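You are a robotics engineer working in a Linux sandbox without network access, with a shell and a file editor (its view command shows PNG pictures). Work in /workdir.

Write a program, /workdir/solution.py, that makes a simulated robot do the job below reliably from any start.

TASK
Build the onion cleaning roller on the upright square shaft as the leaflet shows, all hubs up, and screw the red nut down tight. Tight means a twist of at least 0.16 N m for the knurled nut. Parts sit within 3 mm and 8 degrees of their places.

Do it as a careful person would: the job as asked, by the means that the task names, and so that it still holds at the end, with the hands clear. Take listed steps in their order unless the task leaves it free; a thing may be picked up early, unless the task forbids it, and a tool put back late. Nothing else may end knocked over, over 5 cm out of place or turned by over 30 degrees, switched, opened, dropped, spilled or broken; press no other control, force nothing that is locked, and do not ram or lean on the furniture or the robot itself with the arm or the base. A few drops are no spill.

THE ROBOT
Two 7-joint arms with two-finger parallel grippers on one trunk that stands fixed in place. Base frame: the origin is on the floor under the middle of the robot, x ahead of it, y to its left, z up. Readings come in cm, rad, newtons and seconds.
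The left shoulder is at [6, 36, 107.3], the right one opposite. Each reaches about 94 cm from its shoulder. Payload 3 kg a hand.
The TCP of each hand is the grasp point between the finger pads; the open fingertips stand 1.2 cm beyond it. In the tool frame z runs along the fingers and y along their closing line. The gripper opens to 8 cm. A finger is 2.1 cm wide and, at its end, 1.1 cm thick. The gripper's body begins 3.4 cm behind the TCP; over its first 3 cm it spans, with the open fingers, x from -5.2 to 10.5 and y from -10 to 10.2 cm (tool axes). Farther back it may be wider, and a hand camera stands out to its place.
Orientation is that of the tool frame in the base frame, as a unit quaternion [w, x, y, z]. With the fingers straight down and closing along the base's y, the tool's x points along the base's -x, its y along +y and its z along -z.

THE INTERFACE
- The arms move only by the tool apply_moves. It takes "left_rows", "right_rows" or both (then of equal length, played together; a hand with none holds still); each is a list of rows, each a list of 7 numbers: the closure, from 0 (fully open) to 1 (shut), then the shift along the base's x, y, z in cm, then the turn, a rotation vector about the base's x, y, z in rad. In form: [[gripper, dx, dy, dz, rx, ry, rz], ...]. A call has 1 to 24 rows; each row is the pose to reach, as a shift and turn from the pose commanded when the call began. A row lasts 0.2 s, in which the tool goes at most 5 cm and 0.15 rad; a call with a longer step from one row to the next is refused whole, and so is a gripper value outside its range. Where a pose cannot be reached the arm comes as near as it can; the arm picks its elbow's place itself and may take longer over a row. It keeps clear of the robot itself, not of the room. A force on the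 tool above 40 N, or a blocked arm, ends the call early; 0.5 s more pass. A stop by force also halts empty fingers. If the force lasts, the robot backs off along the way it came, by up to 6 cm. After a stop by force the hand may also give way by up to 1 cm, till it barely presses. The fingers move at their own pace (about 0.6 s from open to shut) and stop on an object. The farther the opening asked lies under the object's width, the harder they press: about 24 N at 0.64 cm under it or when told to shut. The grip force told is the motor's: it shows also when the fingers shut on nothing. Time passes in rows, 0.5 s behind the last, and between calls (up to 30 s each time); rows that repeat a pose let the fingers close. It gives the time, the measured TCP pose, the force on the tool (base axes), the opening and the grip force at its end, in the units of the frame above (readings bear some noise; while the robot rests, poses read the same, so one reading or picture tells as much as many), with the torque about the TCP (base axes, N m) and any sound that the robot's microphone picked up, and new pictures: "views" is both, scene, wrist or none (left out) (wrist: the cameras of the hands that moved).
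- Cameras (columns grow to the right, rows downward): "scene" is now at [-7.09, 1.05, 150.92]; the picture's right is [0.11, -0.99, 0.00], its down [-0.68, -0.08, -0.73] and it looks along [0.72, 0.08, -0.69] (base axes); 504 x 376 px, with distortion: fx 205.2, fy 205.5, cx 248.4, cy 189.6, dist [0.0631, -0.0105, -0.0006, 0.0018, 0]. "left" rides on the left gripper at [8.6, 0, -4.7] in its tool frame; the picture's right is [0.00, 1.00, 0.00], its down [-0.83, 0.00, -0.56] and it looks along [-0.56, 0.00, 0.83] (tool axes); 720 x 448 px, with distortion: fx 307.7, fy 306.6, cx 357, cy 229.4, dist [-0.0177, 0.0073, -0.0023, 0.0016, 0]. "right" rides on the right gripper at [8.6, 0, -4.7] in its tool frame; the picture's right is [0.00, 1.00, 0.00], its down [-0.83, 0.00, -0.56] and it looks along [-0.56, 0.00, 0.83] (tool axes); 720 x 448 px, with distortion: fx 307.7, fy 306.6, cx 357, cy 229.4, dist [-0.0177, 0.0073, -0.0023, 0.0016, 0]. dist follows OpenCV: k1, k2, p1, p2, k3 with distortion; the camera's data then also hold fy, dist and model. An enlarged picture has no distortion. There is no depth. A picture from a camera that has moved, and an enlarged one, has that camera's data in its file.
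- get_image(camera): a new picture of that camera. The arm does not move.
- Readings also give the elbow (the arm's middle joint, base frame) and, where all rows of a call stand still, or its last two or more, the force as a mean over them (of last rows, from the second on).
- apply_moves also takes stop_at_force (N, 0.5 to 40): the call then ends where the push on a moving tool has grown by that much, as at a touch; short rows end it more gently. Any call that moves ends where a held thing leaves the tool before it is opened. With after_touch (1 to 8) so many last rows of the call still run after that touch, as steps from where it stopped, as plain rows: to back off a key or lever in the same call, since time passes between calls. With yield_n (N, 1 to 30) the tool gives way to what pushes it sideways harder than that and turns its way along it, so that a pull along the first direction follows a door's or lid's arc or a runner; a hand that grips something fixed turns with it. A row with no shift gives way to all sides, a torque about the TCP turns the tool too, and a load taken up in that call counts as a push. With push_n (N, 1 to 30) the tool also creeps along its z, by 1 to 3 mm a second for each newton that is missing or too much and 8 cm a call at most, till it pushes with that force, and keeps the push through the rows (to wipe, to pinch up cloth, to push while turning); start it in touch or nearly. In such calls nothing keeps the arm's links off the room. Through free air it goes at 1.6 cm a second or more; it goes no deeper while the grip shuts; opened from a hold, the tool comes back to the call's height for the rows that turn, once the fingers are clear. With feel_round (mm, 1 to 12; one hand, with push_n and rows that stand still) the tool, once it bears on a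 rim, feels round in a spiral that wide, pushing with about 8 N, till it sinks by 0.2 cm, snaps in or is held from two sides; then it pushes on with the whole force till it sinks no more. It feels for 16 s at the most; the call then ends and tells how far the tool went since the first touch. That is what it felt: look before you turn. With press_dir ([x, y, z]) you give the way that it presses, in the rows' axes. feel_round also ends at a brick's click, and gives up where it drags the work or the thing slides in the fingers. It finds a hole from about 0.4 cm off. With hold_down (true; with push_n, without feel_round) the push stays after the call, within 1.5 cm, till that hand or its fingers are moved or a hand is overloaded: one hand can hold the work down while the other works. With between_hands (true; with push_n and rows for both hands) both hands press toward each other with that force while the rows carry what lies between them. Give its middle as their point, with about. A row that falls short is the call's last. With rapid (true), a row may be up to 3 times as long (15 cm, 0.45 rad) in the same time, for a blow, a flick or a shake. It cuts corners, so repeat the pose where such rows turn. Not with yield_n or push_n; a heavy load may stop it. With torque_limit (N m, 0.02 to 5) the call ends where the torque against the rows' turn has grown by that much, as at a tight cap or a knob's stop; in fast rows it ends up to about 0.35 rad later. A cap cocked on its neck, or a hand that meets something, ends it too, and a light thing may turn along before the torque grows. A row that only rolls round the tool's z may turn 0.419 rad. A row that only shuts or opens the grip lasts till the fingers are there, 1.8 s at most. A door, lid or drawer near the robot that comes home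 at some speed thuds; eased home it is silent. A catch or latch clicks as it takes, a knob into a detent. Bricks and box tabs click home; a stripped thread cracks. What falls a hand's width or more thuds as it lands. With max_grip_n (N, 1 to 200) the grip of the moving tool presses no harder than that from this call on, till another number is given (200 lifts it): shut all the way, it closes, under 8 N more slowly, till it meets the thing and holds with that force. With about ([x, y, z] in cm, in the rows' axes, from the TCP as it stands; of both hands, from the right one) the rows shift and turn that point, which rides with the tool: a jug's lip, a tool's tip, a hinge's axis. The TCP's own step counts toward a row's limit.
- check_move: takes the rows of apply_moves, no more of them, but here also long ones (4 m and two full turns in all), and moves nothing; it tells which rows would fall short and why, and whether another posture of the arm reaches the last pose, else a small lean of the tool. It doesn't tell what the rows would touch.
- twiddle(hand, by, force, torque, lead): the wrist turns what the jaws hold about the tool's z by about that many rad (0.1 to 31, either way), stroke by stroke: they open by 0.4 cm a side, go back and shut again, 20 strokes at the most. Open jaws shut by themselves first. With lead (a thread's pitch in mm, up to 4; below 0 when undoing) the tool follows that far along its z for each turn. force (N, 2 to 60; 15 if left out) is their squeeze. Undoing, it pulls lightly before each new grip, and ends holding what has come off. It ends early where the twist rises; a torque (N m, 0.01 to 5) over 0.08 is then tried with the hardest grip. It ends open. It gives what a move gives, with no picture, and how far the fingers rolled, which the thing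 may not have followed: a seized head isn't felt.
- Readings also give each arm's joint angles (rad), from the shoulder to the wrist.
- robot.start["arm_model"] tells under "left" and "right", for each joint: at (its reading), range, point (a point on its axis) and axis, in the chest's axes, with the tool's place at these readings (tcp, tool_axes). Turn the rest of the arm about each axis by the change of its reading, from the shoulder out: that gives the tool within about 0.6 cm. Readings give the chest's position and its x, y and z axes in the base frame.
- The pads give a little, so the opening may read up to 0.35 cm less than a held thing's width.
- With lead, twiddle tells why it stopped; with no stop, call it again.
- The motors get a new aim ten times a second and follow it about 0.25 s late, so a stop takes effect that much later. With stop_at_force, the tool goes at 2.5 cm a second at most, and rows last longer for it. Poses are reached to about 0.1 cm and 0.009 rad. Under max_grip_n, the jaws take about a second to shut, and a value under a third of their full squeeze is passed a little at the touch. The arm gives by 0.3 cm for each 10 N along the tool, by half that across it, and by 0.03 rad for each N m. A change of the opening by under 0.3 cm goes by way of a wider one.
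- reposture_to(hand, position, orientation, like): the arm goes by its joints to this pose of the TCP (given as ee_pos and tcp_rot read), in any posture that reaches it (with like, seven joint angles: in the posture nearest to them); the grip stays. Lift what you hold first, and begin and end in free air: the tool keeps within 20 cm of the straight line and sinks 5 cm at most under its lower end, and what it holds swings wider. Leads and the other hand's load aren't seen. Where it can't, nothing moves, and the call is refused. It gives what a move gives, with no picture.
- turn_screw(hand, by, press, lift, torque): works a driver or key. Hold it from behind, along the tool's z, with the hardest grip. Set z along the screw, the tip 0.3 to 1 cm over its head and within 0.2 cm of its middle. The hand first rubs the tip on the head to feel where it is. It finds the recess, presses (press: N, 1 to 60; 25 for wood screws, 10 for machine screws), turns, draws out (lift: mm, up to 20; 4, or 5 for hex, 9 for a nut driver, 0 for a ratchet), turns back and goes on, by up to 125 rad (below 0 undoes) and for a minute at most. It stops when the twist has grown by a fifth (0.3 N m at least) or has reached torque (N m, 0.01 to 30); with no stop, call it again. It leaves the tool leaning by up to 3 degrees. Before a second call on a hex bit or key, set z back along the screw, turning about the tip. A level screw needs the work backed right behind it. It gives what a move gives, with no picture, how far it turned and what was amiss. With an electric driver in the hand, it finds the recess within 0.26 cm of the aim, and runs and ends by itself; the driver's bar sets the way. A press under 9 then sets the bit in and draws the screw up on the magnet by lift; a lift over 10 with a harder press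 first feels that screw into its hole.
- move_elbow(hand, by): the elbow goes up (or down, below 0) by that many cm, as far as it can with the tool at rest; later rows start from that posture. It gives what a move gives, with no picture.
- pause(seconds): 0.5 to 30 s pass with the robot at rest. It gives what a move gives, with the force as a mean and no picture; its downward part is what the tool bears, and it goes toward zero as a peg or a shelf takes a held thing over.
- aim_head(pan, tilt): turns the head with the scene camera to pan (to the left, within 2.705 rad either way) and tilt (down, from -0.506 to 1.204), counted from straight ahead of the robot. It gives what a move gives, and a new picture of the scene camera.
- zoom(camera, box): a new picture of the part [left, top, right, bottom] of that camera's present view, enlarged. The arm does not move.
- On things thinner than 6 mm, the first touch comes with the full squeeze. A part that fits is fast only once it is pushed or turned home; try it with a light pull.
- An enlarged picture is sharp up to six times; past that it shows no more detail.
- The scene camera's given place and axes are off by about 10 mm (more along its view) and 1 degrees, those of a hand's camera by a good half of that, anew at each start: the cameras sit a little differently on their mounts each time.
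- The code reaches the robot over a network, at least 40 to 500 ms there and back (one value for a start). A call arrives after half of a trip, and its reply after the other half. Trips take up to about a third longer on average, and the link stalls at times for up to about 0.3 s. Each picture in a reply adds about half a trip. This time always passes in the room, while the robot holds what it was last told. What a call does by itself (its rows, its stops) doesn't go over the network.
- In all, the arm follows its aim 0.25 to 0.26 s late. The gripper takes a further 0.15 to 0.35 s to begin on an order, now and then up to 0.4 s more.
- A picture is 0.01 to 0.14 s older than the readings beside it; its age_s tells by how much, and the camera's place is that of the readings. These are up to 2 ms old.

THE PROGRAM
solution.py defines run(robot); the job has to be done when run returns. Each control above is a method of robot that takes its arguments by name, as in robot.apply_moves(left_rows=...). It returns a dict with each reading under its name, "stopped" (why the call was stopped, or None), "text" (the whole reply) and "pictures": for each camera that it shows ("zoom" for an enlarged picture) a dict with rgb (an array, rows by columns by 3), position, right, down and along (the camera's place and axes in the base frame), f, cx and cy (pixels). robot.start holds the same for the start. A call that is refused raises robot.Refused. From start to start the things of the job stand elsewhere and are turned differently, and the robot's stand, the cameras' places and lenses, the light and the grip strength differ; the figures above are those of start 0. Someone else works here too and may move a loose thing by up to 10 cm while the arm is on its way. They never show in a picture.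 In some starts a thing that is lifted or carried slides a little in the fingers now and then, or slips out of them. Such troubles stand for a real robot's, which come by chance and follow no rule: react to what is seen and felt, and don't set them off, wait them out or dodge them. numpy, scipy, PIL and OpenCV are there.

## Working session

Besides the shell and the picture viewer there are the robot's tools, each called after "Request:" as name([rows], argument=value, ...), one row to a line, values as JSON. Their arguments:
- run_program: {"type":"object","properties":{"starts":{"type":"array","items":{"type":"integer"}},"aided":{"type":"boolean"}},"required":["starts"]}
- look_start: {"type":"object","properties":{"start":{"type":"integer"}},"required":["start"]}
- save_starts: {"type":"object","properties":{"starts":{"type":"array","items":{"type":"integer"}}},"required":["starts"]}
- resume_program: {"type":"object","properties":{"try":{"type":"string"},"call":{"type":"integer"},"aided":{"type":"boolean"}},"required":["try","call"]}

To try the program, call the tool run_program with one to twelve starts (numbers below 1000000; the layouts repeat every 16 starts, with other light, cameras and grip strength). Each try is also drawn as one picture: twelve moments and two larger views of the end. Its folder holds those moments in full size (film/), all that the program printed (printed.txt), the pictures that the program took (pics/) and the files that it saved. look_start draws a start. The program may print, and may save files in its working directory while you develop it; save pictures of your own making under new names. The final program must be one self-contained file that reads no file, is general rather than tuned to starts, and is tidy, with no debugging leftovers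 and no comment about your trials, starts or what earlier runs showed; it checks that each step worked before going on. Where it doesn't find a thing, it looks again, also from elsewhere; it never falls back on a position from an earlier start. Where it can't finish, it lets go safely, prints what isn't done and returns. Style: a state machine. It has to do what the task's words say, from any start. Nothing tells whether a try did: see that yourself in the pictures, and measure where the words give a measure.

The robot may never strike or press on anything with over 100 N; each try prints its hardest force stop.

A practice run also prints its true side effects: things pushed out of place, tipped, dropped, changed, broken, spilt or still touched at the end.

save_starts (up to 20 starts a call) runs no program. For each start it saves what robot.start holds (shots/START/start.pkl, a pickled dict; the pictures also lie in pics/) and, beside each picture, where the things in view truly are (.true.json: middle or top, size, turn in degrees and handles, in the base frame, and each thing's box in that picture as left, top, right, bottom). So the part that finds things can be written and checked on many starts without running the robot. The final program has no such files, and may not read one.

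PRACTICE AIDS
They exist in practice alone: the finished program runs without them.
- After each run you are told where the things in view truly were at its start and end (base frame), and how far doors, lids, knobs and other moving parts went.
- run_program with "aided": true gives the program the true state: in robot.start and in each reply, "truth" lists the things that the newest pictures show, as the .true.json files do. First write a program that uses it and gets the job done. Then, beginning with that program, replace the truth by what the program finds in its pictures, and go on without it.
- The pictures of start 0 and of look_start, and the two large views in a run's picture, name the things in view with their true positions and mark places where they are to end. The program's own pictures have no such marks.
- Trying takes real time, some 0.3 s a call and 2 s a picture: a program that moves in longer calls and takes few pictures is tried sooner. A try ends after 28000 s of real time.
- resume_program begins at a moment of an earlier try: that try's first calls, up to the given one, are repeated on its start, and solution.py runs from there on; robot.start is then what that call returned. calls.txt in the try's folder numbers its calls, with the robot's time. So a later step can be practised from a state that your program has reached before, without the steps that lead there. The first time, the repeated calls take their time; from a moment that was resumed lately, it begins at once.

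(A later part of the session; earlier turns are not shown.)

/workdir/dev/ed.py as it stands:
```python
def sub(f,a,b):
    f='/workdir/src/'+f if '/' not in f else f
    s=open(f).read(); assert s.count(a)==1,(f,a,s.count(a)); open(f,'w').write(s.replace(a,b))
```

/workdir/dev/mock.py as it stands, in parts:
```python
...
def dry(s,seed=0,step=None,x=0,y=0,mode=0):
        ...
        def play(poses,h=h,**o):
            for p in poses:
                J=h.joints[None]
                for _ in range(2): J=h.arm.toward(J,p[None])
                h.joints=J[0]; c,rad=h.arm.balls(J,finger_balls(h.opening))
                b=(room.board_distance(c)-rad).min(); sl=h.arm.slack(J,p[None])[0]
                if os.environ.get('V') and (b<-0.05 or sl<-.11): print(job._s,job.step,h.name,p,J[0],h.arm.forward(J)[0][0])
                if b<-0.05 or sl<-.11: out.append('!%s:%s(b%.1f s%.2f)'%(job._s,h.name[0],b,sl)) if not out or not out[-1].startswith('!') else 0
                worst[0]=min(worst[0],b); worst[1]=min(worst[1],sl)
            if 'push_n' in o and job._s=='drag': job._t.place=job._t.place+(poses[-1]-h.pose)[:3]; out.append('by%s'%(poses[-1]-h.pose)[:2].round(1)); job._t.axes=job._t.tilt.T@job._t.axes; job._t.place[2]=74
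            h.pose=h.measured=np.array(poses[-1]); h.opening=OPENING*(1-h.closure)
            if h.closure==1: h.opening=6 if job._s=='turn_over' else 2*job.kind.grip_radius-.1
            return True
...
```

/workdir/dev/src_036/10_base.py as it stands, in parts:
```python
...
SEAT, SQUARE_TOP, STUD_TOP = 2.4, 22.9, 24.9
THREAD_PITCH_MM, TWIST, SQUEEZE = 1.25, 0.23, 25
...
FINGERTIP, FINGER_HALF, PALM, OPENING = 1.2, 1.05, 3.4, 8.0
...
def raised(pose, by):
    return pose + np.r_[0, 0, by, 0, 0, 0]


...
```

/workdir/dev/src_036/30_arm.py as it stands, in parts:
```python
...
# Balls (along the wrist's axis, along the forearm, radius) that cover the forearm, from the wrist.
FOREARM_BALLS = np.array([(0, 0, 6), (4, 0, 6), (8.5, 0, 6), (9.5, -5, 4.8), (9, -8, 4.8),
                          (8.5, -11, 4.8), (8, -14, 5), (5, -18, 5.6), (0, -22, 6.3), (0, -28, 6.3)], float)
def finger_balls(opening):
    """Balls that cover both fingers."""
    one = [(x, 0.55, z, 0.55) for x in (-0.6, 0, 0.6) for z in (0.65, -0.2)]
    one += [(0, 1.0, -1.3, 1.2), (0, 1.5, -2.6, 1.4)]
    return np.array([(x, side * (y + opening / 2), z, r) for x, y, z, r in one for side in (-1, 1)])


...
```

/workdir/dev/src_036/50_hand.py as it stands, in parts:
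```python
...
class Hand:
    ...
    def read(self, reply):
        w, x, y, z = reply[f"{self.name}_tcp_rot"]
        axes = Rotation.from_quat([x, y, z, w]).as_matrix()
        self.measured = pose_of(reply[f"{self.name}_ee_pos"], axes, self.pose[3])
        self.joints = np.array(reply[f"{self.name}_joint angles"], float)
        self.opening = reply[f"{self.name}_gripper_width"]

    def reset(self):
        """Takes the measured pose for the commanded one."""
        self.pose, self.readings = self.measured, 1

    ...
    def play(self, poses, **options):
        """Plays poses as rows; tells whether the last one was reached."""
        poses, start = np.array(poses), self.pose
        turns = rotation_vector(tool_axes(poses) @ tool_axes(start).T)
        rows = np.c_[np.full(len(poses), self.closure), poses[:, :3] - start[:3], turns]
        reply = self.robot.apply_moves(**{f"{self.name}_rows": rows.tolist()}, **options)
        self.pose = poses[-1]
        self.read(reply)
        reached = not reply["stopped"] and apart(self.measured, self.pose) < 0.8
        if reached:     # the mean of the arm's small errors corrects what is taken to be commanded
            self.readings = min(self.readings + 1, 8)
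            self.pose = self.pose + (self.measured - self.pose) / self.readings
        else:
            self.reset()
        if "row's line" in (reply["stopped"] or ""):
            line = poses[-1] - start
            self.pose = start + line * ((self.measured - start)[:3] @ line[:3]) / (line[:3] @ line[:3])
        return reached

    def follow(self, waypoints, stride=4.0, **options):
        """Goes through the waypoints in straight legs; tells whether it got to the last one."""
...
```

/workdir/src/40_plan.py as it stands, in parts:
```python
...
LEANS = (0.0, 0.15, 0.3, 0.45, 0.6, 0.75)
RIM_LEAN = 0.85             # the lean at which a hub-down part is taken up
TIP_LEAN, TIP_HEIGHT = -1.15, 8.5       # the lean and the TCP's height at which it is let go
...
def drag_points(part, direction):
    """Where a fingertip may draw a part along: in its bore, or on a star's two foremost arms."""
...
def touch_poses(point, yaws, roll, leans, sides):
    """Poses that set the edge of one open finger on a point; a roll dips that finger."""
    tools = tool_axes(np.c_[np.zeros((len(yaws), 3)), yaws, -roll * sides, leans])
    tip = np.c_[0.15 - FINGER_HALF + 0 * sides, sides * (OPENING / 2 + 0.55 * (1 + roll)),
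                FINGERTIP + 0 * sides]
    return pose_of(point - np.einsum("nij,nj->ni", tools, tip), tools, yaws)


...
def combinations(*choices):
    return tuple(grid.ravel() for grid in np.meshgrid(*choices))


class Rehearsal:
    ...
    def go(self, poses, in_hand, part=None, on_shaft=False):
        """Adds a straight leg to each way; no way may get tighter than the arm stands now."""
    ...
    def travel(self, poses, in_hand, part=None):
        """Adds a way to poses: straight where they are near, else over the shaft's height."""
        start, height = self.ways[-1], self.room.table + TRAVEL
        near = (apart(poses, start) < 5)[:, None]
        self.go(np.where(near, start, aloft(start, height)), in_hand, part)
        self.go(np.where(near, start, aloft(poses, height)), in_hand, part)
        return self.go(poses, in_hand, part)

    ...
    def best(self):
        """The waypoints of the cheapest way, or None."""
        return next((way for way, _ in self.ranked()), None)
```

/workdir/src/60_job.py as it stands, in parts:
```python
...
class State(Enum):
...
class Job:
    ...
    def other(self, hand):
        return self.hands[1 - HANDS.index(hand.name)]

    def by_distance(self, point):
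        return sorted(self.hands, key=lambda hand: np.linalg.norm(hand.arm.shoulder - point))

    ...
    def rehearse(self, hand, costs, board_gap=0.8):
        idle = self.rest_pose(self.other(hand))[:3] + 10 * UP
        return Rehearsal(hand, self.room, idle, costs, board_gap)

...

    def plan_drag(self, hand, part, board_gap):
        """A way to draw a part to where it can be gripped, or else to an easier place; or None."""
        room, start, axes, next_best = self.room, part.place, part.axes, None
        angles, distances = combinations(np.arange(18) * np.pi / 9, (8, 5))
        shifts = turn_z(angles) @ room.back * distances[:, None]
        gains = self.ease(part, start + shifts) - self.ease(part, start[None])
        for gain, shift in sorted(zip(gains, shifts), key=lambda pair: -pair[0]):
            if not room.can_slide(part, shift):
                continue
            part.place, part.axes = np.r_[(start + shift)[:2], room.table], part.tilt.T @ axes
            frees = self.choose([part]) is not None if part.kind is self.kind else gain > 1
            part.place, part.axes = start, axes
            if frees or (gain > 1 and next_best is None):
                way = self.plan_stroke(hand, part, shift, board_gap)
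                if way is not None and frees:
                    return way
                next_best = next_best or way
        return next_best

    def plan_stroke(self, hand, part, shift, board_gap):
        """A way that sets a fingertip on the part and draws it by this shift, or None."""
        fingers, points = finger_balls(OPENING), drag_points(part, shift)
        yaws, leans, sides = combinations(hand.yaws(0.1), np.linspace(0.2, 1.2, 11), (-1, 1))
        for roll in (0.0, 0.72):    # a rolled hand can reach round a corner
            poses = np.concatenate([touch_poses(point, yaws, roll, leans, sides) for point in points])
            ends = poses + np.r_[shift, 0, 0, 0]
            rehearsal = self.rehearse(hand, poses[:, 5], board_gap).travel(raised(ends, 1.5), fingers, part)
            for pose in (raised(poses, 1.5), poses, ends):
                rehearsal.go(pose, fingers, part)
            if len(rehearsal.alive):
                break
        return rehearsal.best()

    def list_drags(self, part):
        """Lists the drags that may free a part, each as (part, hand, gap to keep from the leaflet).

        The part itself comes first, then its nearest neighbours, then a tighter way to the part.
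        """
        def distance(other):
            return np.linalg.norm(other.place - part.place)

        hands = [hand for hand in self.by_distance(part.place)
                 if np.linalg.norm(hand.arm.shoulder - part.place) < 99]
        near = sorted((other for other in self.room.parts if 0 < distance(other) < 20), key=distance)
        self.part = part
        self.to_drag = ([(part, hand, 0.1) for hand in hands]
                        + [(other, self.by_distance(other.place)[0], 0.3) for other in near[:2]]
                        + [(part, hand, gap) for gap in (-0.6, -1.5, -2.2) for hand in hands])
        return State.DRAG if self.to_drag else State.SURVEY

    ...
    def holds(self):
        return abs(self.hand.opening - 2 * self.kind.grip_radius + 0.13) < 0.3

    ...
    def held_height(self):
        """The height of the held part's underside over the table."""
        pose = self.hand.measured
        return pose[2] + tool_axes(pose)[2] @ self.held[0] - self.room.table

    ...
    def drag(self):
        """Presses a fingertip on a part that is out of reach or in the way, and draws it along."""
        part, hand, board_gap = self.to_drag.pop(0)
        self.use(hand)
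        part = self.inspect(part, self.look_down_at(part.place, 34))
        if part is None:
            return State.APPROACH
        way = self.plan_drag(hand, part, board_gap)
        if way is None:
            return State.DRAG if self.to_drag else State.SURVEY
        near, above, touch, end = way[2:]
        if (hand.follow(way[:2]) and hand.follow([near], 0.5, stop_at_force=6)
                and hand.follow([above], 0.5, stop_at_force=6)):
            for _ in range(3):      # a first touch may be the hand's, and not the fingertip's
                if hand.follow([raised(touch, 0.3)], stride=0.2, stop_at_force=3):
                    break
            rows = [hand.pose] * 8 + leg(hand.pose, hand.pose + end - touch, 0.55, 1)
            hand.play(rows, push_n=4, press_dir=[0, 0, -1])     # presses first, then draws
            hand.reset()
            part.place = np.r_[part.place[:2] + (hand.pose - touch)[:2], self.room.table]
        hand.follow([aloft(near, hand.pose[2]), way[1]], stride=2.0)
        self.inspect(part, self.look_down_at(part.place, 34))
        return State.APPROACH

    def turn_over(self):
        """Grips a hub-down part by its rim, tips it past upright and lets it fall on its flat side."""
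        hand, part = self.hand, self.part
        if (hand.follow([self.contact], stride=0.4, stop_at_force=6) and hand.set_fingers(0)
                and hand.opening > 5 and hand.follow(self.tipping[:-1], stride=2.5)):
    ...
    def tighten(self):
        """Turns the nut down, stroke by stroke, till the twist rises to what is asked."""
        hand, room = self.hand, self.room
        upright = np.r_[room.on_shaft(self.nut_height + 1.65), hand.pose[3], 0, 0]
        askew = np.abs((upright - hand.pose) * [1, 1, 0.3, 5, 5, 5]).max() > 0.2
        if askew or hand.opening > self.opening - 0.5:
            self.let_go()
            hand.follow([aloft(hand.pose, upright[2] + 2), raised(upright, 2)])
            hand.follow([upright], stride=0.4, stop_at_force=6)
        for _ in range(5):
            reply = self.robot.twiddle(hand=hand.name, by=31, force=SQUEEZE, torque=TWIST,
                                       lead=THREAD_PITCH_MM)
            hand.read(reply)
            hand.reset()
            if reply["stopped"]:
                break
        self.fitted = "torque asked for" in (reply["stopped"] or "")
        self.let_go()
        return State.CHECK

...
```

```bash
cd /workdir && PYTHONPATH=dev python3 - <<'E'
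from ed import sub
sub('40_plan.py','''RIM_LEAN = 0.85 ''','''ROLL = 0.72                 # the roll with which a fingertip reaches round a corner
RIM_LEAN = 0.85 ''')
sub('60_job.py','''    def plan_stroke(self, hand, part, shift, board_gap):
        """A way that sets a fingertip on the part and draws it by this shift, or None."""
        fingers, points = finger_balls(OPENING), drag_points(part, shift)
        yaws, leans, sides = combinations(hand.yaws(0.1), np.linspace(0.2, 1.2, 11), (-1, 1))
        for roll in (0.0, 0.72):    # a rolled hand can reach round a corner
            poses = np.concatenate([touch_poses(point, yaws, roll, leans, sides) for point in points])
            ends = poses + np.r_[shift, 0, 0, 0]
            rehearsal = self.rehearse(hand, poses[:, 5], board_gap).travel(raised(ends, 1.5), fingers, part)
            for pose in (raised(poses, 1.5), poses, ends):
                rehearsal.go(pose, fingers, part)
            if len(rehearsal.alive):
                break
        return rehearsal.best()
''','''    def plan_stroke(self, hand, part, shift, roll, board_gap):
        """A way that sets a fingertip on the part and draws it by this shift, or None."""
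        fingers, points = finger_balls(OPENING), drag_points(part, shift)
        leans = np.linspace(0.15, 0.3, 4) if roll else np.linspace(0.2, 1.2, 11)    # keep the palm up
        yaws, leans, sides = combinations(hand.yaws(0.1), leans, (-1, 1))
        poses = np.concatenate([touch_poses(point, yaws, roll, leans, sides) for point in points])
        ends = poses + np.r_[shift, 0, 0, 0]
        rehearsal = self.rehearse(hand, poses[:, 5], board_gap).travel(raised(ends, 1.5), fingers, part)
        for pose in (raised(poses, 1.5), poses, ends):
            rehearsal.go(pose, fingers, part)
        return rehearsal.best()
''')
sub('60_job.py','def plan_drag(self, hand, part, board_gap):','def plan_drag(self, hand, part, roll, board_gap):')
sub('60_job.py','self.plan_stroke(hand, part, shift, board_gap)','self.plan_stroke(hand, part, shift, roll, board_gap)')
sub('60_job.py','each as (part, hand, gap to keep from the leaflet).','each as (part, hand, roll, gap to the leaflet).')
sub('60_job.py','''        self.to_drag = ([(part, hand, 0.1) for hand in hands]
                        + [(other, self.by_distance(other.place)[0], 0.3) for other in near[:2]]
                        + [(part, hand, gap) for gap in (-0.6, -1.5, -2.2) for hand in hands])
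''','''        tighter = (ROLL, -0.6), (0, -0.6), (0, -1.5), (0, -2.2)
        self.to_drag = ([(part, hand, roll, 0.1) for roll in (0, ROLL) for hand in hands]
                        + [(other, self.by_distance(other.place)[0], 0, 0.3) for other in near[:2]]
                        + [(part, hand, roll, gap) for roll, gap in tighter for hand in hands])
''')
sub('60_job.py','part, hand, board_gap = self.to_drag.pop(0)','part, hand, roll, board_gap = self.to_drag.pop(0)')
sub('60_job.py','way = self.plan_drag(hand, part, board_gap)','way = self.plan_drag(hand, part, roll, board_gap)')
sub('30_arm.py','(4, 0, 6), (8.5, 0, 6),','(4, 0, 6), (8.5, 0, 6.6),')
sub('50_hand.py','''        self.opening = reply[f"{self.name}_gripper_width"]
''','''        self.opening = reply[f"{self.name}_gripper_width"]
        self.stopped = reply.get("stopped") or ""
''')
sub('50_hand.py','''not reply["stopped"] and apart''','''not self.stopped and apart''')
sub('50_hand.py','''if "row's line" in (reply["stopped"] or ""):''','''if "row's line" in self.stopped:''')
sub('60_job.py','''            hand.reset()
        if not self.holds():
            return State.CARRY
        if self.held_height() > on_stud:
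            hand.follow([self.over_shaft], stride=1.0)
            return State.CARRY
        self.nut_height, self.held = self.held_height(), None
''','''            hand.reset()
            if "sank and bears" in hand.stopped:    # this is surer than the height as it was seen
                on_stud = STUD_TOP - 0.15
        if not self.holds():
            return State.CARRY
        if self.held_height() > on_stud:
            hand.follow([self.over_shaft], stride=1.0)
            return State.CARRY
        self.nut_height, self.held = min(self.held_height(), STUD_TOP - 0.7), None
''')
sub('60_job.py','''            reply = self.robot.twiddle(hand=hand.name, by=31, force=SQUEEZE, torque=TWIST,
                                       lead=THREAD_PITCH_MM)
            hand.read(reply)
            hand.reset()
            if reply["stopped"]:
                break
        self.fitted = "torque asked for" in (reply["stopped"] or "")
''','''            hand.read(self.robot.twiddle(hand=hand.name, by=31, force=SQUEEZE, torque=TWIST,
                                         lead=THREAD_PITCH_MM))
            hand.reset()
            if hand.stopped:
                break
        self.fitted = "torque asked for" in hand.stopped
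''')
E
./build.sh; grep -h "feel_round" runs/*/log.txt | sed 's/.*q \[[^]]*\]//; s/row [0-9]*//; s/(left\|(right/(/' | sort | uniq -c | cut -c1-250; sed -i 's/h.pose=h.measured=np.array(poses\[-1\]);/h.pose=h.measured=np.array(poses[-1]); h.stopped="";/' dev/mock.py; (T=900 dev/mockall.sh 14 14:1 14:2 14:3 0 1 2 3 4 5 6 7 8 9 10 11 12 13 15 15:1 > /tmp/mock.out 2>&1 &) ; sleep 560; cat /tmp/mock.out
```

```text
1744 lines
      1   
     53  stopped in  ( hand): it sank and bears again, or is held from two sides; the commanded pose is now the measured one 
14 1 ok 104 [0.48 0.04] U 4:[ 88. -13.]0.45 A8 DRAG8[ 91. -43.]r DRAG8[ 91. -43.]r by[0. 5.] A8 A8 DRAG8[ 91. -38.]r DRAG8[ 91. -38.]r DRAG8[ 91. -25.]r by[-6.9  4. ] A8 U A8 DRAG8[ 91. -38.]r DRAG8[ 91. -38.]r by[0. 8.] A8 8:[ 91. -30.]0.45 U 10:[ 84. -21.]0.45 15:[ 36. -27.]0.45 U
14 0 ok 161 [0.35 0.03] U A4 DRAG4[ 90. -11.]r by[-4.9  0.9] A4 A8 DRAG8[ 93. -44.]r DRAG8[ 93. -44.]r by[-1.7  4.7] A8 U A8 DRAG8[ 91. -39.]r DRAG8[ 91. -39.]r by[1.7 4.7] A8 A8 DRAG8[ 93. -34.]r DRAG8[ 93. -34.]r DRAG8[ 92. -25.]r by[-7.9  1.4] A8 A8 DRAG8[ 93. -34.]r by[-4.3  2.5] A8 U 15:[ 36. -26.]0.45
14 2 ok 83 [0.83 0.04] U A4 DRAG4[ 91. -11.]r by[-4.9  0.9] A4 4:[ 86. -10.]0.60 U A8 DRAG8[ 93. -41.]r DRAG8[ 93. -41.]r by[-2.7  7.5] A8 8:[ 90. -34.]0.45 10:[ 89. -22.]0.60 U 15:[ 33. -26.]0.45 U
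0 0 ok 32 [1.98 0.02] U 8:[90. 32.]0.75 U U
1 0 ok 25 [2.14 0.32] U U 14:[ 90. -26.]0.60
2 0 ok 27 [1.27 0.08] U U
3 0 ok 26 [1.77 0.08] 8:[92. 30.]0.60 14:[ 92. -26.]0.45 U
4 0 ok 31 [0.88 0.02] A1 1:[81. -5.]0.75 U U 14:[ 91. -24.]0.45 U
14 3 ok 184 [ 0.42 -1.  ] U U A4 DRAG4[ 93. -11.]r by[-4.9  0.9] A4 4:[ 88. -10.]0.60 U A8 DRAG8[ 91. -43.]r DRAG8[ 91. -43.]r DRAG8[ 91. -28.]r by[-6.9  4. ] A8 A8 DRAG8[ 91. -43.]r DRAG8[ 91. -43.]r by[1.7 4.7] A8 A8 DRAG8[ 93. -38.]r DRAG8[ 93. -38.]r by[-3.2  3.8] A8 U A8 8:[ 90. -34.]0.75 !carry:r(b20.5 s-1.00) U DRAG14[ 34. -41.]r by[0. 8.] A14 14:[ 34. -33.]0.45
5 0 ok 25 [2.42 0.23] 1:[78. -3.]0.45 8:[88. 35.]0.45 U
6 0 ok 28 [2.44 0.19] U 6:[80. 11.]0.60 U U
7 0 ok 26 [2.64 0.18] U 8:[92. 33.]0.45 U
8 0 ok 32 [1.68 0.21] U A8 DRAG8[94. 31.]l by[-8.  0.] A8 U 14:[ 90. -26.]0.60 U
9 0 ok 26 [1.83 0.01] 1:[80. -4.]0.60 2:[81.  7.]0.75 8:[92. 34.]0.60 U
10 0 ok 27 [2.39 0.21] U U 8:[92. 33.]0.60
11 0 ok 25 [1.74 0.05] 1:[81. -2.]0.45 U 8:[93. 34.]0.75 U 14:[ 90. -27.]0.45 U
12 0 ok 25 [1.57 0.01] 1:[79. -2.]0.60 U U
13 0 ok 23 [2.44 0.06] U 8:[91. 31.]0.60 U 14:[ 88. -26.]0.60
15 0 ok 37 [2.22 0.01] 1:[80.  8.]0.45 8:[90. 44.]0.60 U 15:[ 74. -18.]0.60 U
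15 1 ok 33 [2.82 0.15] 8:[89. 43.]0.75 U A14 14:[ 90. -14.]0.60 15:[ 76. -15.]0.60
```

Request:
run_program(starts=[270,318,334,350,366,382,398,414,255,271,248,264])

```text
start 270: the program ran to its end; ended at 1772 s after 299 calls; force stops 0; side effects: none; picture: runs/040_start270/film.png
truly, at the start (base frame, cm): ball bearing middle [62.8, -30.9, 74.6], turned -138.0 degrees; end flange middle [54.2, -25.4, 74.6], turned -162.0 degrees; blue star middle [77.7, -13.8, 74.9], turned -171.0 degrees; white spacer middle [54.5, -15.1, 74.5], turned 172.0 degrees; yellow star middle [90.2, -11.4, 74.9], turned -164.0 degrees; white spacer middle [48.1, -10.7, 74.5], turned 163.0 degrees; blue star middle [91.9, -25.3, 74.9], turned -162.0 degrees; white spacer middle [40.9, -8.5, 74.5], turned -168.0 degrees; yellow star middle [92.8, -43.6, 74.9], turned -179.0 degrees; white spacer middle [31.8, -10.9, 74.5], turned 169.0 degrees; blue star middle [80.9, -28.7, 74.9], turned 180.0 degrees; end flange middle [44.2, -27.2, 74.6], turned -161.0 degrees; ball bearing middle [44.0, -17.8, 74.6], turned -173.0 degrees; white spacer middle [37.4, -17.7, 74.5], turned 169.0 degrees; drive pulley middle [33.9, -38.4, 74.8], turned 167.0 degrees; knurled nut middle [36.0, -25.7, 74.8], turned -6.0 degrees
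truly, at the end (base frame, cm): ball bearing middle [64.0, -17.5, 77.0], turned -93.0 degrees; end flange middle [64.0, -17.5, 78.2], turned -180.0 degrees; blue star middle [64.0, -17.5, 79.8], turned -180.0 degrees; white spacer middle [64.0, -17.5, 81.2], turned 173.0 degrees; yellow star middle [64.0, -17.5, 82.7], turned -180.0 degrees; white spacer middle [64.1, -17.5, 84.1], turned 164.0 degrees; blue star middle [91.9, -25.3, 74.9], turned -162.0 degrees; white spacer middle [64.1, -17.5, 87.0], turned 169.0 degrees; yellow star middle [91.2, -52.0, 74.9], turned -179.0 degrees; white spacer middle [31.8, -10.9, 74.5], turned 169.0 degrees; blue star middle [64.0, -17.5, 85.5], turned -180.0 degrees; end flange middle [44.2, -27.2, 74.6], turned -161.0 degrees; ball bearing middle [44.0, -17.8, 74.6], turned -173.0 degrees; white spacer middle [37.4, -17.7, 74.5], turned 169.0 degrees; drive pulley middle [33.9, -38.4, 74.8], turned 167.0 degrees; knurled nut middle [36.0, -25.7, 74.8], turned -6.0 degrees
Not done: survey did not succeed. Still to fit: yellow star, white spacer, blue star, end flange, ball bearing, white spacer, drive pulley, knurled nut.
calls 299 sim 1772.2 real 3503 cpu 1756

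start 318: the program ran to its end; ended at 1295 s after 392 calls; force stops 0; side effects: none; picture: runs/040_start318/film.png
truly, at the start (base frame, cm): ball bearing middle [62.8, -30.9, 74.6], turned -138.0 degrees; end flange middle [54.2, -25.4, 74.6], turned -162.0 degrees; blue star middle [77.7, -13.8, 74.9], turned -171.0 degrees; white spacer middle [54.5, -15.1, 74.5], turned 172.0 degrees; yellow star middle [90.2, -11.4, 74.9], turned -164.0 degrees; white spacer middle [48.1, -10.7, 74.5], turned 163.0 degrees; blue star middle [91.9, -25.3, 74.9], turned -162.0 degrees; white spacer middle [40.9, -8.5, 74.5], turned -168.0 degrees; yellow star middle [92.8, -43.6, 74.9], turned -179.0 degrees; white spacer middle [31.8, -10.9, 74.5], turned 169.0 degrees; blue star middle [80.9, -28.7, 74.9], turned 180.0 degrees; end flange middle [44.2, -27.2, 74.6], turned -161.0 degrees; ball bearing middle [44.0, -17.8, 74.6], turned -173.0 degrees; white spacer middle [37.4, -17.7, 74.5], turned 169.0 degrees; drive pulley middle [33.9, -38.4, 74.8], turned 167.0 degrees; knurled nut middle [36.0, -25.7, 74.8], turned -6.0 degrees
truly, at the end (base frame, cm): ball bearing middle [64.0, -17.5, 77.0], turned -115.0 degrees; end flange middle [64.0, -17.5, 78.2], turned 180.0 degrees; blue star middle [64.0, -17.5, 79.8], turned 180.0 degrees; white spacer middle [64.0, -17.5, 81.2], turned 172.0 degrees; yellow star middle [64.0, -17.5, 82.7], turned 180.0 degrees; white spacer middle [64.0, -17.5, 84.1], turned 163.0 degrees; blue star middle [64.0, -17.5, 91.3], turned -90.0 degrees; white spacer middle [64.0, -17.5, 87.0], turned 168.0 degrees; yellow star middle [64.0, -17.5, 88.4], turned 180.0 degrees; blue star middle [64.0, -17.5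, 85.5], turned 89.0 degrees; end flange middle [64.0, -17.5, 92.8], turned 179.0 degrees; ball bearing middle [64.0, -17.5, 94.1], turned -172.0 degrees; drive pulley middle [64.0, -17.5, 96.6], turned 180.0 degrees; knurled nut middle [64.0, -17.5, 98.2], turned -50.0 degrees; leaflet middle [65.1, -47.1, 87.3], turned 175.0 degrees
calls 392 sim 1294.5 real 2147 cpu 448

start 334: the program ran to its end; ended at 1097 s after 352 calls; force stops 0; side effects: none; picture: runs/040_start334/film.png
truly, at the start (base frame, cm): ball bearing middle [62.8, -30.9, 74.6], turned -138.0 degrees; end flange middle [54.2, -25.4, 74.6], turned -162.0 degrees; blue star middle [77.7, -13.8, 74.9], turned -171.0 degrees; white spacer middle [54.5, -15.1, 74.5], turned 172.0 degrees; yellow star middle [90.2, -11.4, 74.9], turned -164.0 degrees; white spacer middle [48.1, -10.7, 74.5], turned 163.0 degrees; blue star middle [91.9, -25.3, 74.9], turned -162.0 degrees; white spacer middle [40.9, -8.5, 74.5], turned -168.0 degrees; yellow star middle [92.8, -43.6, 74.9], turned -179.0 degrees; white spacer middle [31.8, -10.9, 74.5], turned 169.0 degrees; blue star middle [80.9, -28.7, 74.9], turned 180.0 degrees; end flange middle [44.2, -27.2, 74.6], turned -161.0 degrees; ball bearing middle [44.0, -17.8, 74.6], turned -173.0 degrees; white spacer middle [37.4, -17.7, 74.5], turned 169.0 degrees; drive pulley middle [33.9, -38.4, 74.8], turned 167.0 degrees; knurled nut middle [36.0, -25.7, 74.8], turned -6.0 degrees
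truly, at the end (base frame, cm): ball bearing middle [64.0, -17.5, 77.0], turned -106.0 degrees; end flange middle [64.0, -17.5, 78.2], turned -91.0 degrees; blue star middle [64.0, -17.5, 79.8], turned 180.0 degrees; white spacer middle [64.0, -17.5, 81.2], turned 172.0 degrees; yellow star middle [64.0, -17.5, 82.7], turned -179.0 degrees; white spacer middle [64.0, -17.4, 84.1], turned 165.0 degrees; blue star middle [64.0, -17.5, 91.3], turned -90.0 degrees; yellow star middle [64.0, -17.5, 88.4], turned -180.0 degrees; blue star middle [64.0, -17.5, 85.5], turned -180.0 degrees; end flange middle [64.0, -17.5, 92.8], turned 180.0 degrees; ball bearing middle [64.0, -17.5, 94.1], turned -172.0 degrees; drive pulley middle [64.0, -17.5, 96.6], turned -180.0 degrees; knurled nut middle [64.0, -17.5, 98.2], turned -50.0 degrees; leaflet middle [65.1, -47.1, 87.3], turned 175.0 degrees
calls 352 sim 1097.3 real 1550 cpu 242

start 350: the program ran to its end; ended at 1090 s after 324 calls; force stops 0; side effects: none; picture: runs/040_start350/film.png
truly, at the start (base frame, cm): ball bearing middle [62.8, -30.9, 74.6], turned -138.0 degrees; end flange middle [54.2, -25.4, 74.6], turned -162.0 degrees; blue star middle [77.7, -13.8, 74.9], turned -171.0 degrees; white spacer middle [54.5, -15.1, 74.5], turned 172.0 degrees; yellow star middle [90.2, -11.4, 74.9], turned -164.0 degrees; white spacer middle [48.1, -10.7, 74.5], turned 163.0 degrees; blue star middle [91.9, -25.3, 74.9], turned -162.0 degrees; white spacer middle [40.9, -8.5, 74.5], turned -168.0 degrees; yellow star middle [92.8, -43.6, 74.9], turned -179.0 degrees; white spacer middle [31.8, -10.9, 74.5], turned 169.0 degrees; blue star middle [80.9, -28.7, 74.9], turned 180.0 degrees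; end flange middle [44.2, -27.2, 74.6], turned -161.0 degrees; ball bearing middle [44.0, -17.8, 74.6], turned -173.0 degrees; white spacer middle [37.4, -17.7, 74.5], turned 169.0 degrees; drive pulley middle [33.9, -38.4, 74.8], turned 167.0 degrees; knurled nut middle [36.0, -25.7, 74.8], turned -6.0 degrees
truly, at the end (base frame, cm): ball bearing middle [64.0, -17.5, 77.0], turned -118.0 degrees; end flange middle [64.0, -17.5, 78.2], turned 180.0 degrees; blue star middle [64.0, -17.5, 79.8], turned 180.0 degrees; white spacer middle [64.0, -17.5, 81.2], turned 172.0 degrees; yellow star middle [64.0, -17.5, 82.7], turned -180.0 degrees; white spacer middle [64.0, -17.5, 84.1], turned 164.0 degrees; blue star middle [64.0, -17.5, 91.3], turned -90.0 degrees; white spacer middle [64.0, -17.5, 87.0], turned 169.0 degrees; yellow star middle [64.0, -17.5, 88.4], turned -180.0 degrees; white spacer middle [64.0, -17.5, 95.2], turned 124.0 degrees; blue star middle [64.0, -17.5, 85.5], turned -179.0 degrees; end flange middle [64.0, -17.5, 92.8], turned -180.0 degrees; ball bearing middle [64.0, -17.5, 94.1], turned -173.0 degrees; white spacer middle [64.0, -17.5, 89.9], turned 169.0 degrees; drive pulley middle [64.0, -17.5, 96.6], turned -179.0 degrees; knurled nut middle [64.0, -17.5, 98.2], turned -52.0 degrees
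calls 324 sim 1090.2 real 1506 cpu 235

start 366: the program ran to its end; ended at 1296 s after 404 calls; force stops 0; side effects: none; picture: runs/040_start366/film.png
truly, at the start (base frame, cm): ball bearing middle [62.8, -30.9, 74.6], turned -138.0 degrees; end flange middle [54.2, -25.4, 74.6], turned -162.0 degrees; blue star middle [77.7, -13.8, 74.9], turned -171.0 degrees; white spacer middle [54.5, -15.1, 74.5], turned 172.0 degrees; yellow star middle [90.2, -11.4, 74.9], turned -164.0 degrees; white spacer middle [48.1, -10.7, 74.5], turned 163.0 degrees; blue star middle [91.9, -25.3, 74.9], turned -162.0 degrees; white spacer middle [40.9, -8.5, 74.5], turned -168.0 degrees; yellow star middle [92.8, -43.6, 74.9], turned -179.0 degrees; white spacer middle [31.8, -10.9, 74.5], turned 169.0 degrees; blue star middle [80.9, -28.7, 74.9], turned 180.0 degrees; end flange middle [44.2, -27.2, 74.6], turned -161.0 degrees; ball bearing middle [44.0, -17.8, 74.6], turned -173.0 degrees; white spacer middle [37.4, -17.7, 74.5], turned 169.0 degrees; drive pulley middle [33.9, -38.4, 74.8], turned 167.0 degrees; knurled nut middle [36.0, -25.7, 74.8], turned -6.0 degrees
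truly, at the end (base frame, cm): ball bearing middle [64.0, -17.4, 77.0], turned -115.0 degrees; end flange middle [64.0, -17.5, 78.2], turned -180.0 degrees; blue star middle [64.0, -17.5, 79.8], turned -180.0 degrees; white spacer middle [64.1, -17.5, 81.2], turned 172.0 degrees; yellow star middle [64.0, -17.5, 82.7], turned 180.0 degrees; white spacer middle [64.0, -17.5, 84.1], turned 175.0 degrees; blue star middle [64.0, -17.5, 91.3], turned -90.0 degrees; yellow star middle [64.0, -17.5, 88.4], turned 180.0 degrees; blue star middle [64.0, -17.5, 85.5], turned 180.0 degrees; end flange middle [64.0, -17.5, 92.8], turned -180.0 degrees; ball bearing middle [64.0, -17.5, 94.1], turned -173.0 degrees; drive pulley middle [64.0, -17.5, 96.6], turned 180.0 degrees; knurled nut middle [64.0, -17.5, 98.2], turned -50.0 degrees; leaflet middle [65.1, -47.1, 87.3], turned 175.0 degrees
calls 404 sim 1295.6 real 1825 cpu 282

start 382: the program ran to its end; ended at 1022 s after 281 calls; force stops 0; side effects: none; picture: runs/040_start382/film.png
truly, at the start (base frame, cm): ball bearing middle [62.8, -30.9, 74.6], turned -138.0 degrees; end flange middle [54.2, -25.4, 74.6], turned -162.0 degrees; blue star middle [77.7, -13.8, 74.9], turned -171.0 degrees; white spacer middle [54.5, -15.1, 74.5], turned 172.0 degrees; yellow star middle [90.2, -11.4, 74.9], turned -164.0 degrees; white spacer middle [48.1, -10.7, 74.5], turned 163.0 degrees; blue star middle [91.9, -25.3, 74.9], turned -162.0 degrees; white spacer middle [40.9, -8.5, 74.5], turned -168.0 degrees; yellow star middle [92.8, -43.6, 74.9], turned -179.0 degrees; white spacer middle [31.8, -10.9, 74.5], turned 169.0 degrees; blue star middle [80.9, -28.7, 74.9], turned 180.0 degrees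; end flange middle [44.2, -27.2, 74.6], turned -161.0 degrees; ball bearing middle [44.0, -17.8, 74.6], turned -173.0 degrees; white spacer middle [37.4, -17.7, 74.5], turned 169.0 degrees; drive pulley middle [33.9, -38.4, 74.8], turned 167.0 degrees; knurled nut middle [36.0, -25.7, 74.8], turned -6.0 degrees
truly, at the end (base frame, cm): ball bearing middle [64.0, -17.5, 77.0], turned -105.0 degrees; end flange middle [64.0, -17.5, 78.2], turned -179.0 degrees; blue star middle [64.0, -17.5, 79.8], turned -180.0 degrees; white spacer middle [64.0, -17.5, 81.2], turned 173.0 degrees; yellow star middle [64.0, -17.5, 82.7], turned 180.0 degrees; white spacer middle [64.0, -17.5, 84.1], turned 164.0 degrees; blue star middle [91.9, -25.3, 74.9], turned -162.0 degrees; white spacer middle [64.0, -17.5, 87.0], turned 167.0 degrees; yellow star middle [90.2, -36.1, 74.9], turned -177.0 degrees; white spacer middle [31.8, -10.9, 74.5], turned 169.0 degrees; blue star middle [64.0, -17.5, 85.5], turned 179.0 degrees; end flange middle [44.2, -27.2, 74.6], turned -161.0 degrees; ball bearing middle [44.0, -17.8, 74.6], turned -173.0 degrees; white spacer middle [37.4, -17.7, 74.5], turned 169.0 degrees; drive pulley middle [33.9, -38.4, 74.8], turned 167.0 degrees; knurled nut middle [36.0, -25.7, 74.8], turned -6.0 degrees
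Not done: drag did not succeed. Still to fit: yellow star, white spacer, blue star, end flange, ball bearing, white spacer, drive pulley, knurled nut.
calls 281 sim 1022.1 real 2098 cpu 625

start 398: the program ran to its end; ended at 995 s after 280 calls; force stops 0; side effects: none; picture: runs/040_start398/film.png
truly, at the start (base frame, cm): ball bearing middle [62.8, -30.9, 74.6], turned -138.0 degrees; end flange middle [54.2, -25.4, 74.6], turned -162.0 degrees; blue star middle [77.7, -13.8, 74.9], turned -171.0 degrees; white spacer middle [54.5, -15.1, 74.5], turned 172.0 degrees; yellow star middle [90.2, -11.4, 74.9], turned -164.0 degrees; white spacer middle [48.1, -10.7, 74.5], turned 163.0 degrees; blue star middle [91.9, -25.3, 74.9], turned -162.0 degrees; white spacer middle [40.9, -8.5, 74.5], turned -168.0 degrees; yellow star middle [92.8, -43.6, 74.9], turned -179.0 degrees; white spacer middle [31.8, -10.9, 74.5], turned 169.0 degrees; blue star middle [80.9, -28.7, 74.9], turned 180.0 degrees; end flange middle [44.2, -27.2, 74.6], turned -161.0 degrees; ball bearing middle [44.0, -17.8, 74.6], turned -173.0 degrees; white spacer middle [37.4, -17.7, 74.5], turned 169.0 degrees; drive pulley middle [33.9, -38.4, 74.8], turned 167.0 degrees; knurled nut middle [36.0, -25.7, 74.8], turned -6.0 degrees
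truly, at the end (base frame, cm): ball bearing middle [64.0, -17.5, 77.0], turned -86.0 degrees; end flange middle [64.0, -17.5, 78.2], turned -180.0 degrees; blue star middle [64.0, -17.5, 79.8], turned -180.0 degrees; white spacer middle [64.0, -17.5, 81.2], turned 162.0 degrees; yellow star middle [64.0, -17.5, 82.7], turned -180.0 degrees; blue star middle [91.9, -25.3, 74.9], turned -162.0 degrees; white spacer middle [64.0, -17.5, 87.0], turned 162.0 degrees; yellow star middle [90.2, -36.1, 74.9], turned -177.0 degrees; white spacer middle [31.8, -10.9, 74.5], turned 169.0 degrees; blue star middle [64.0, -17.5, 85.5], turned -180.0 degrees; end flange middle [44.2, -27.2, 74.6], turned -161.0 degrees; ball bearing middle [44.0, -17.8, 74.6], turned -173.0 degrees; white spacer middle [37.4, -17.7, 74.5], turned 169.0 degrees; drive pulley middle [33.9, -38.4, 74.8], turned 167.0 degrees; knurled nut middle [36.0, -25.7, 74.8], turned -6.0 degrees; leaflet middle [65.1, -47.1, 87.3], turned 175.0 degrees
Not done: drag did not succeed. Still to fit: yellow star, white spacer, blue star, end flange, ball bearing, white spacer, drive pulley, knurled nut.
calls 280 sim 995.0 real 2100 cpu 634

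start 414: the program ran to its end; ended at 1290 s after 369 calls; force stops 0; side effects: none; picture: runs/040_start414/film.png
truly, at the start (base frame, cm): ball bearing middle [62.8, -30.9, 74.6], turned -138.0 degrees; end flange middle [54.2, -25.4, 74.6], turned -162.0 degrees; blue star middle [77.7, -13.8, 74.9], turned -171.0 degrees; white spacer middle [54.5, -15.1, 74.5], turned 172.0 degrees; yellow star middle [90.2, -11.4, 74.9], turned -164.0 degrees; white spacer middle [48.1, -10.7, 74.5], turned 163.0 degrees; blue star middle [91.9, -25.3, 74.9], turned -162.0 degrees; white spacer middle [40.9, -8.5, 74.5], turned -168.0 degrees; yellow star middle [92.8, -43.6, 74.9], turned -179.0 degrees; white spacer middle [31.8, -10.9, 74.5], turned 169.0 degrees; blue star middle [80.9, -28.7, 74.9], turned 180.0 degrees; end flange middle [44.2, -27.2, 74.6], turned -161.0 degrees; ball bearing middle [44.0, -17.8, 74.6], turned -173.0 degrees; white spacer middle [37.4, -17.7, 74.5], turned 169.0 degrees; drive pulley middle [33.9, -38.4, 74.8], turned 167.0 degrees; knurled nut middle [36.0, -25.7, 74.8], turned -6.0 degrees
truly, at the end (base frame, cm): ball bearing middle [64.0, -17.5, 94.1], turned -117.0 degrees; end flange middle [64.0, -17.5, 78.2], turned -180.0 degrees; blue star middle [64.0, -17.5, 79.8], turned 179.0 degrees; white spacer middle [64.0, -17.6, 81.2], turned 172.0 degrees; yellow star middle [64.0, -17.5, 82.7], turned 180.0 degrees; white spacer middle [63.9, -17.5, 84.1], turned 164.0 degrees; blue star middle [64.0, -17.5, 91.3], turned -90.0 degrees; white spacer middle [63.9, -17.5, 87.0], turned 169.0 degrees; yellow star middle [64.0, -17.5, 88.4], turned -90.0 degrees; white spacer middle [64.0,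 -17.5, 95.2], turned 147.0 degrees; blue star middle [64.0, -17.5, 85.5], turned 180.0 degrees; end flange middle [64.0, -17.5, 92.8], turned -180.0 degrees; ball bearing middle [64.0, -17.6, 77.0], turned -168.0 degrees; white spacer middle [64.0, -17.5, 89.9], turned 146.0 degrees; drive pulley middle [64.0, -17.5, 96.6], turned 180.0 degrees; knurled nut middle [64.0, -17.5, 98.2], turned -47.0 degrees
calls 369 sim 1290.2 real 1714 cpu 260

start 255: the program ran to its end; ended at 977 s after 333 calls; force stops 0; side effects: none; picture: runs/040_start255/film.png
truly, at the start (base frame, cm): ball bearing middle [69.3, 2.6, 74.6], turned -80.0 degrees; end flange middle [80.1, 7.9, 74.6], turned -104.0 degrees; blue star middle [63.0, 27.5, 74.9], turned -75.0 degrees; white spacer middle [61.0, 3.9, 74.5], turned -94.0 degrees; yellow star middle [63.6, 39.0, 74.9], turned -98.0 degrees; white spacer middle [58.9, -2.2, 74.5], turned -103.0 degrees; blue star middle [75.5, 41.2, 74.9], turned -85.0 degrees; white spacer middle [58.4, -9.5, 74.5], turned -86.0 degrees; yellow star middle [90.2, 43.9, 74.9], turned -68.0 degrees; white spacer middle [59.2, -18.6, 74.5], turned -91.0 degrees; blue star middle [74.9, 25.2, 74.9], turned -97.0 degrees; end flange middle [78.1, -4.6, 74.6], turned -112.0 degrees; ball bearing middle [70.5, -9.1, 74.6], turned -96.0 degrees; white spacer middle [68.5, -16.4, 74.5], turned -115.0 degrees; drive pulley middle [86.5, -18.0, 74.8], turned -88.0 degrees; knurled nut middle [74.4, -17.6, 74.8], turned 86.0 degrees
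truly, at the end (base frame, cm): ball bearing middle [67.5, 14.0, 77.0], turned -49.0 degrees; end flange middle [67.5, 14.1, 78.2], turned -90.0 degrees; blue star middle [67.5, 14.0, 85.5], turned -90.0 degrees; white spacer middle [67.5, 14.1, 81.2], turned -72.0 degrees; yellow star middle [67.5, 14.0, 82.7], turned 180.0 degrees; white spacer middle [67.5, 14.0, 84.1], turned -13.0 degrees; blue star middle [67.5, 14.0, 91.3], turned -90.0 degrees; white spacer middle [67.5, 14.0, 87.0], turned -64.0 degrees; yellow star middle [67.5, 14.0, 88.4], turned -90.0 degrees; blue star middle [67.5, 14.0, 79.8], turned -90.0 degrees; end flange middle [67.5, 14.0, 92.8], turned -90.0 degrees; ball bearing middle [67.5, 14.0, 94.1], turned -74.0 degrees; white spacer middle [67.5, 14.0, 89.9], turned -70.0 degrees; drive pulley middle [67.5, 14.0, 96.6], turned -89.0 degrees; knurled nut middle [67.5, 14.0, 98.2], turned 134.0 degrees
calls 333 sim 977.0 real 1239 cpu 153

start 271: the program ran to its end; ended at 1006 s after 340 calls; force stops 0; side effects: none; picture: runs/040_start271/film.png
truly, at the start (base frame, cm): ball bearing middle [69.3, 2.6, 74.6], turned -80.0 degrees; end flange middle [80.1, 7.9, 74.6], turned -104.0 degrees; blue star middle [63.0, 27.5, 74.9], turned -75.0 degrees; white spacer middle [61.0, 3.9, 74.5], turned -94.0 degrees; yellow star middle [63.6, 39.0, 74.9], turned -98.0 degrees; white spacer middle [58.9, -2.2, 74.5], turned -103.0 degrees; blue star middle [75.5, 41.2, 74.9], turned -85.0 degrees; white spacer middle [58.4, -9.5, 74.5], turned -86.0 degrees; yellow star middle [90.2, 43.9, 74.9], turned -68.0 degrees; white spacer middle [59.2, -18.6, 74.5], turned -91.0 degrees; blue star middle [74.9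, 25.2, 74.9], turned -97.0 degrees; end flange middle [78.1, -4.6, 74.6], turned -112.0 degrees; ball bearing middle [70.5, -9.1, 74.6], turned -96.0 degrees; white spacer middle [68.5, -16.4, 74.5], turned -115.0 degrees; drive pulley middle [86.5, -18.0, 74.8], turned -88.0 degrees; knurled nut middle [74.4, -17.6, 74.8], turned 86.0 degrees
truly, at the end (base frame, cm): ball bearing middle [67.5, 14.1, 77.0], turned -79.0 degrees; end flange middle [67.5, 14.0, 78.2], turned -90.0 degrees; blue star middle [67.4, 14.0, 85.5], turned -90.0 degrees; white spacer middle [67.5, 14.0, 81.2], turned -81.0 degrees; yellow star middle [67.5, 14.1, 82.7], turned -180.0 degrees; white spacer middle [67.4, 14.0, 84.1], turned -81.0 degrees; blue star middle [67.5, 14.0, 91.3], turned -89.0 degrees; white spacer middle [67.5, 14.0, 87.0], turned -64.0 degrees; yellow star middle [67.5, 14.0, 88.4], turned -90.0 degrees; blue star middle [67.5, 14.0, 79.8], turned -89.0 degrees; end flange middle [67.5, 14.0, 92.8], turned -90.0 degrees; ball bearing middle [67.5, 14.0, 94.1], turned -72.0 degrees; white spacer middle [67.5, 14.1, 89.9], turned -93.0 degrees; drive pulley middle [67.5, 14.0, 96.6], turned -88.0 degrees; knurled nut middle [67.5, 14.0, 98.2], turned 137.0 degrees
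calls 340 sim 1006.3 real 1247 cpu 161

start 248: the program ran to its end; ended at 946 s after 318 calls; force stops 0; side effects: none; picture: runs/040_start248/film.png
truly, at the start (base frame, cm): ball bearing middle [72.1, -10.1, 74.6], turned -94.0 degrees; end flange middle [80.4, -7.9, 74.6], turned -110.0 degrees; blue star middle [61.1, 16.5, 74.9], turned -75.0 degrees; white spacer middle [61.0, -6.0, 74.5], turned -63.0 degrees; yellow star middle [62.9, 30.0, 74.9], turned -77.0 degrees; white spacer middle [59.9, -12.4, 74.5], turned -98.0 degrees; blue star middle [75.5, 30.9, 74.9], turned -81.0 degrees; white spacer middle [61.2, -20.8, 74.5], turned -130.0 degrees; yellow star middle [94.1, 30.9, 74.9], turned -76.0 degrees; white spacer middle [59.8, -27.5, 74.5], turned -92.0 degrees; blue star middle [76.8, 19.5, 74.9], turned -95.0 degrees; end flange middle [80.1, -17.5, 74.6], turned -100.0 degrees; ball bearing middle [68.7, -17.5, 74.6], turned -106.0 degrees; white spacer middle [73.3, -24.4, 74.5], turned -86.0 degrees; drive pulley middle [90.5, -25.9, 74.8], turned -75.0 degrees; knurled nut middle [80.5, -26.7, 74.8], turned 95.0 degrees
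truly, at the end (base frame, cm): ball bearing middle [67.5, 4.0, 77.0], turned -72.0 degrees; end flange middle [67.5, 4.0, 78.2], turned -90.0 degrees; blue star middle [67.5, 4.0, 79.8], turned -90.0 degrees; white spacer middle [67.4, 4.0, 81.2], turned -77.0 degrees; yellow star middle [67.5, 4.0, 82.7], turned -90.0 degrees; white spacer middle [67.4, 4.0, 84.1], turned -73.0 degrees; blue star middle [67.5, 4.0, 91.3], turned -90.0 degrees; white spacer middle [67.5, 3.9, 87.0], turned -105.0 degrees; yellow star middle [67.5, 4.0, 88.4], turned -90.0 degrees; white spacer middle [67.4, 4.0, 95.2], turned -70.0 degrees; blue star middle [67.5, 4.0, 85.5], turned 180.0 degrees; end flange middle [67.5, 4.0, 92.8], turned -91.0 degrees; ball bearing middle [67.5, 4.1, 94.1], turned -84.0 degrees; white spacer middle [67.5, 4.0, 89.9], turned -69.0 degrees; drive pulley middle [67.5, 4.0, 96.6], turned -90.0 degrees; knurled nut middle [67.5, 4.0, 98.2], turned 120.0 degrees
calls 318 sim 945.5 real 1173 cpu 135

start 264: the program ran to its end; ended at 1096 s after 349 calls; force stops 0; side effects: none; picture: runs/040_start264/film.png
truly, at the start (base frame, cm): ball bearing middle [72.1, -10.1, 74.6], turned -94.0 degrees; end flange middle [80.4, -7.9, 74.6], turned -110.0 degrees; blue star middle [61.1, 16.5, 74.9], turned -75.0 degrees; white spacer middle [61.0, -6.0, 74.5], turned -63.0 degrees; yellow star middle [62.9, 30.0, 74.9], turned -77.0 degrees; white spacer middle [59.9, -12.4, 74.5], turned -98.0 degrees; blue star middle [75.5, 30.9, 74.9], turned -81.0 degrees; white spacer middle [61.2, -20.8, 74.5], turned -130.0 degrees; yellow star middle [94.1, 30.9, 74.9], turned -76.0 degrees; white spacer middle [59.8, -27.5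, 74.5], turned -92.0 degrees; blue star middle [76.8, 19.5, 74.9], turned -95.0 degrees; end flange middle [80.1, -17.5, 74.6], turned -100.0 degrees; ball bearing middle [68.7, -17.5, 74.6], turned -106.0 degrees; white spacer middle [73.3, -24.4, 74.5], turned -86.0 degrees; drive pulley middle [90.5, -25.9, 74.8], turned -75.0 degrees; knurled nut middle [80.5, -26.7, 74.8], turned 95.0 degrees
truly, at the end (base frame, cm): ball bearing middle [67.5, 4.0, 77.0], turned -79.0 degrees; end flange middle [67.5, 4.0, 78.2], turned -90.0 degrees; blue star middle [67.5, 4.0, 79.8], turned -90.0 degrees; white spacer middle [67.5, 4.0, 81.2], turned -64.0 degrees; yellow star middle [67.5, 4.0, 82.7], turned -90.0 degrees; white spacer middle [67.5, 4.0, 84.1], turned -77.0 degrees; blue star middle [67.5, 4.0, 91.3], turned -90.0 degrees; white spacer middle [67.5, 3.9, 87.0], turned -111.0 degrees; yellow star middle [67.5, 4.0, 88.4], turned -90.0 degrees; white spacer middle [67.5, 4.0, 95.2], turned -69.0 degrees; blue star middle [67.5, 4.0, 85.5], turned -89.0 degrees; end flange middle [67.5, 4.0, 92.8], turned -90.0 degrees; ball bearing middle [67.5, 4.0, 94.1], turned -83.0 degrees; white spacer middle [67.6, 4.0, 89.9], turned -77.0 degrees; drive pulley middle [67.5, 4.0, 96.6], turned -91.0 degrees; knurled nut middle [67.5, 4.0, 98.2], turned -140.0 degrees
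calls 349 sim 1096.0 real 1307 cpu 161
```

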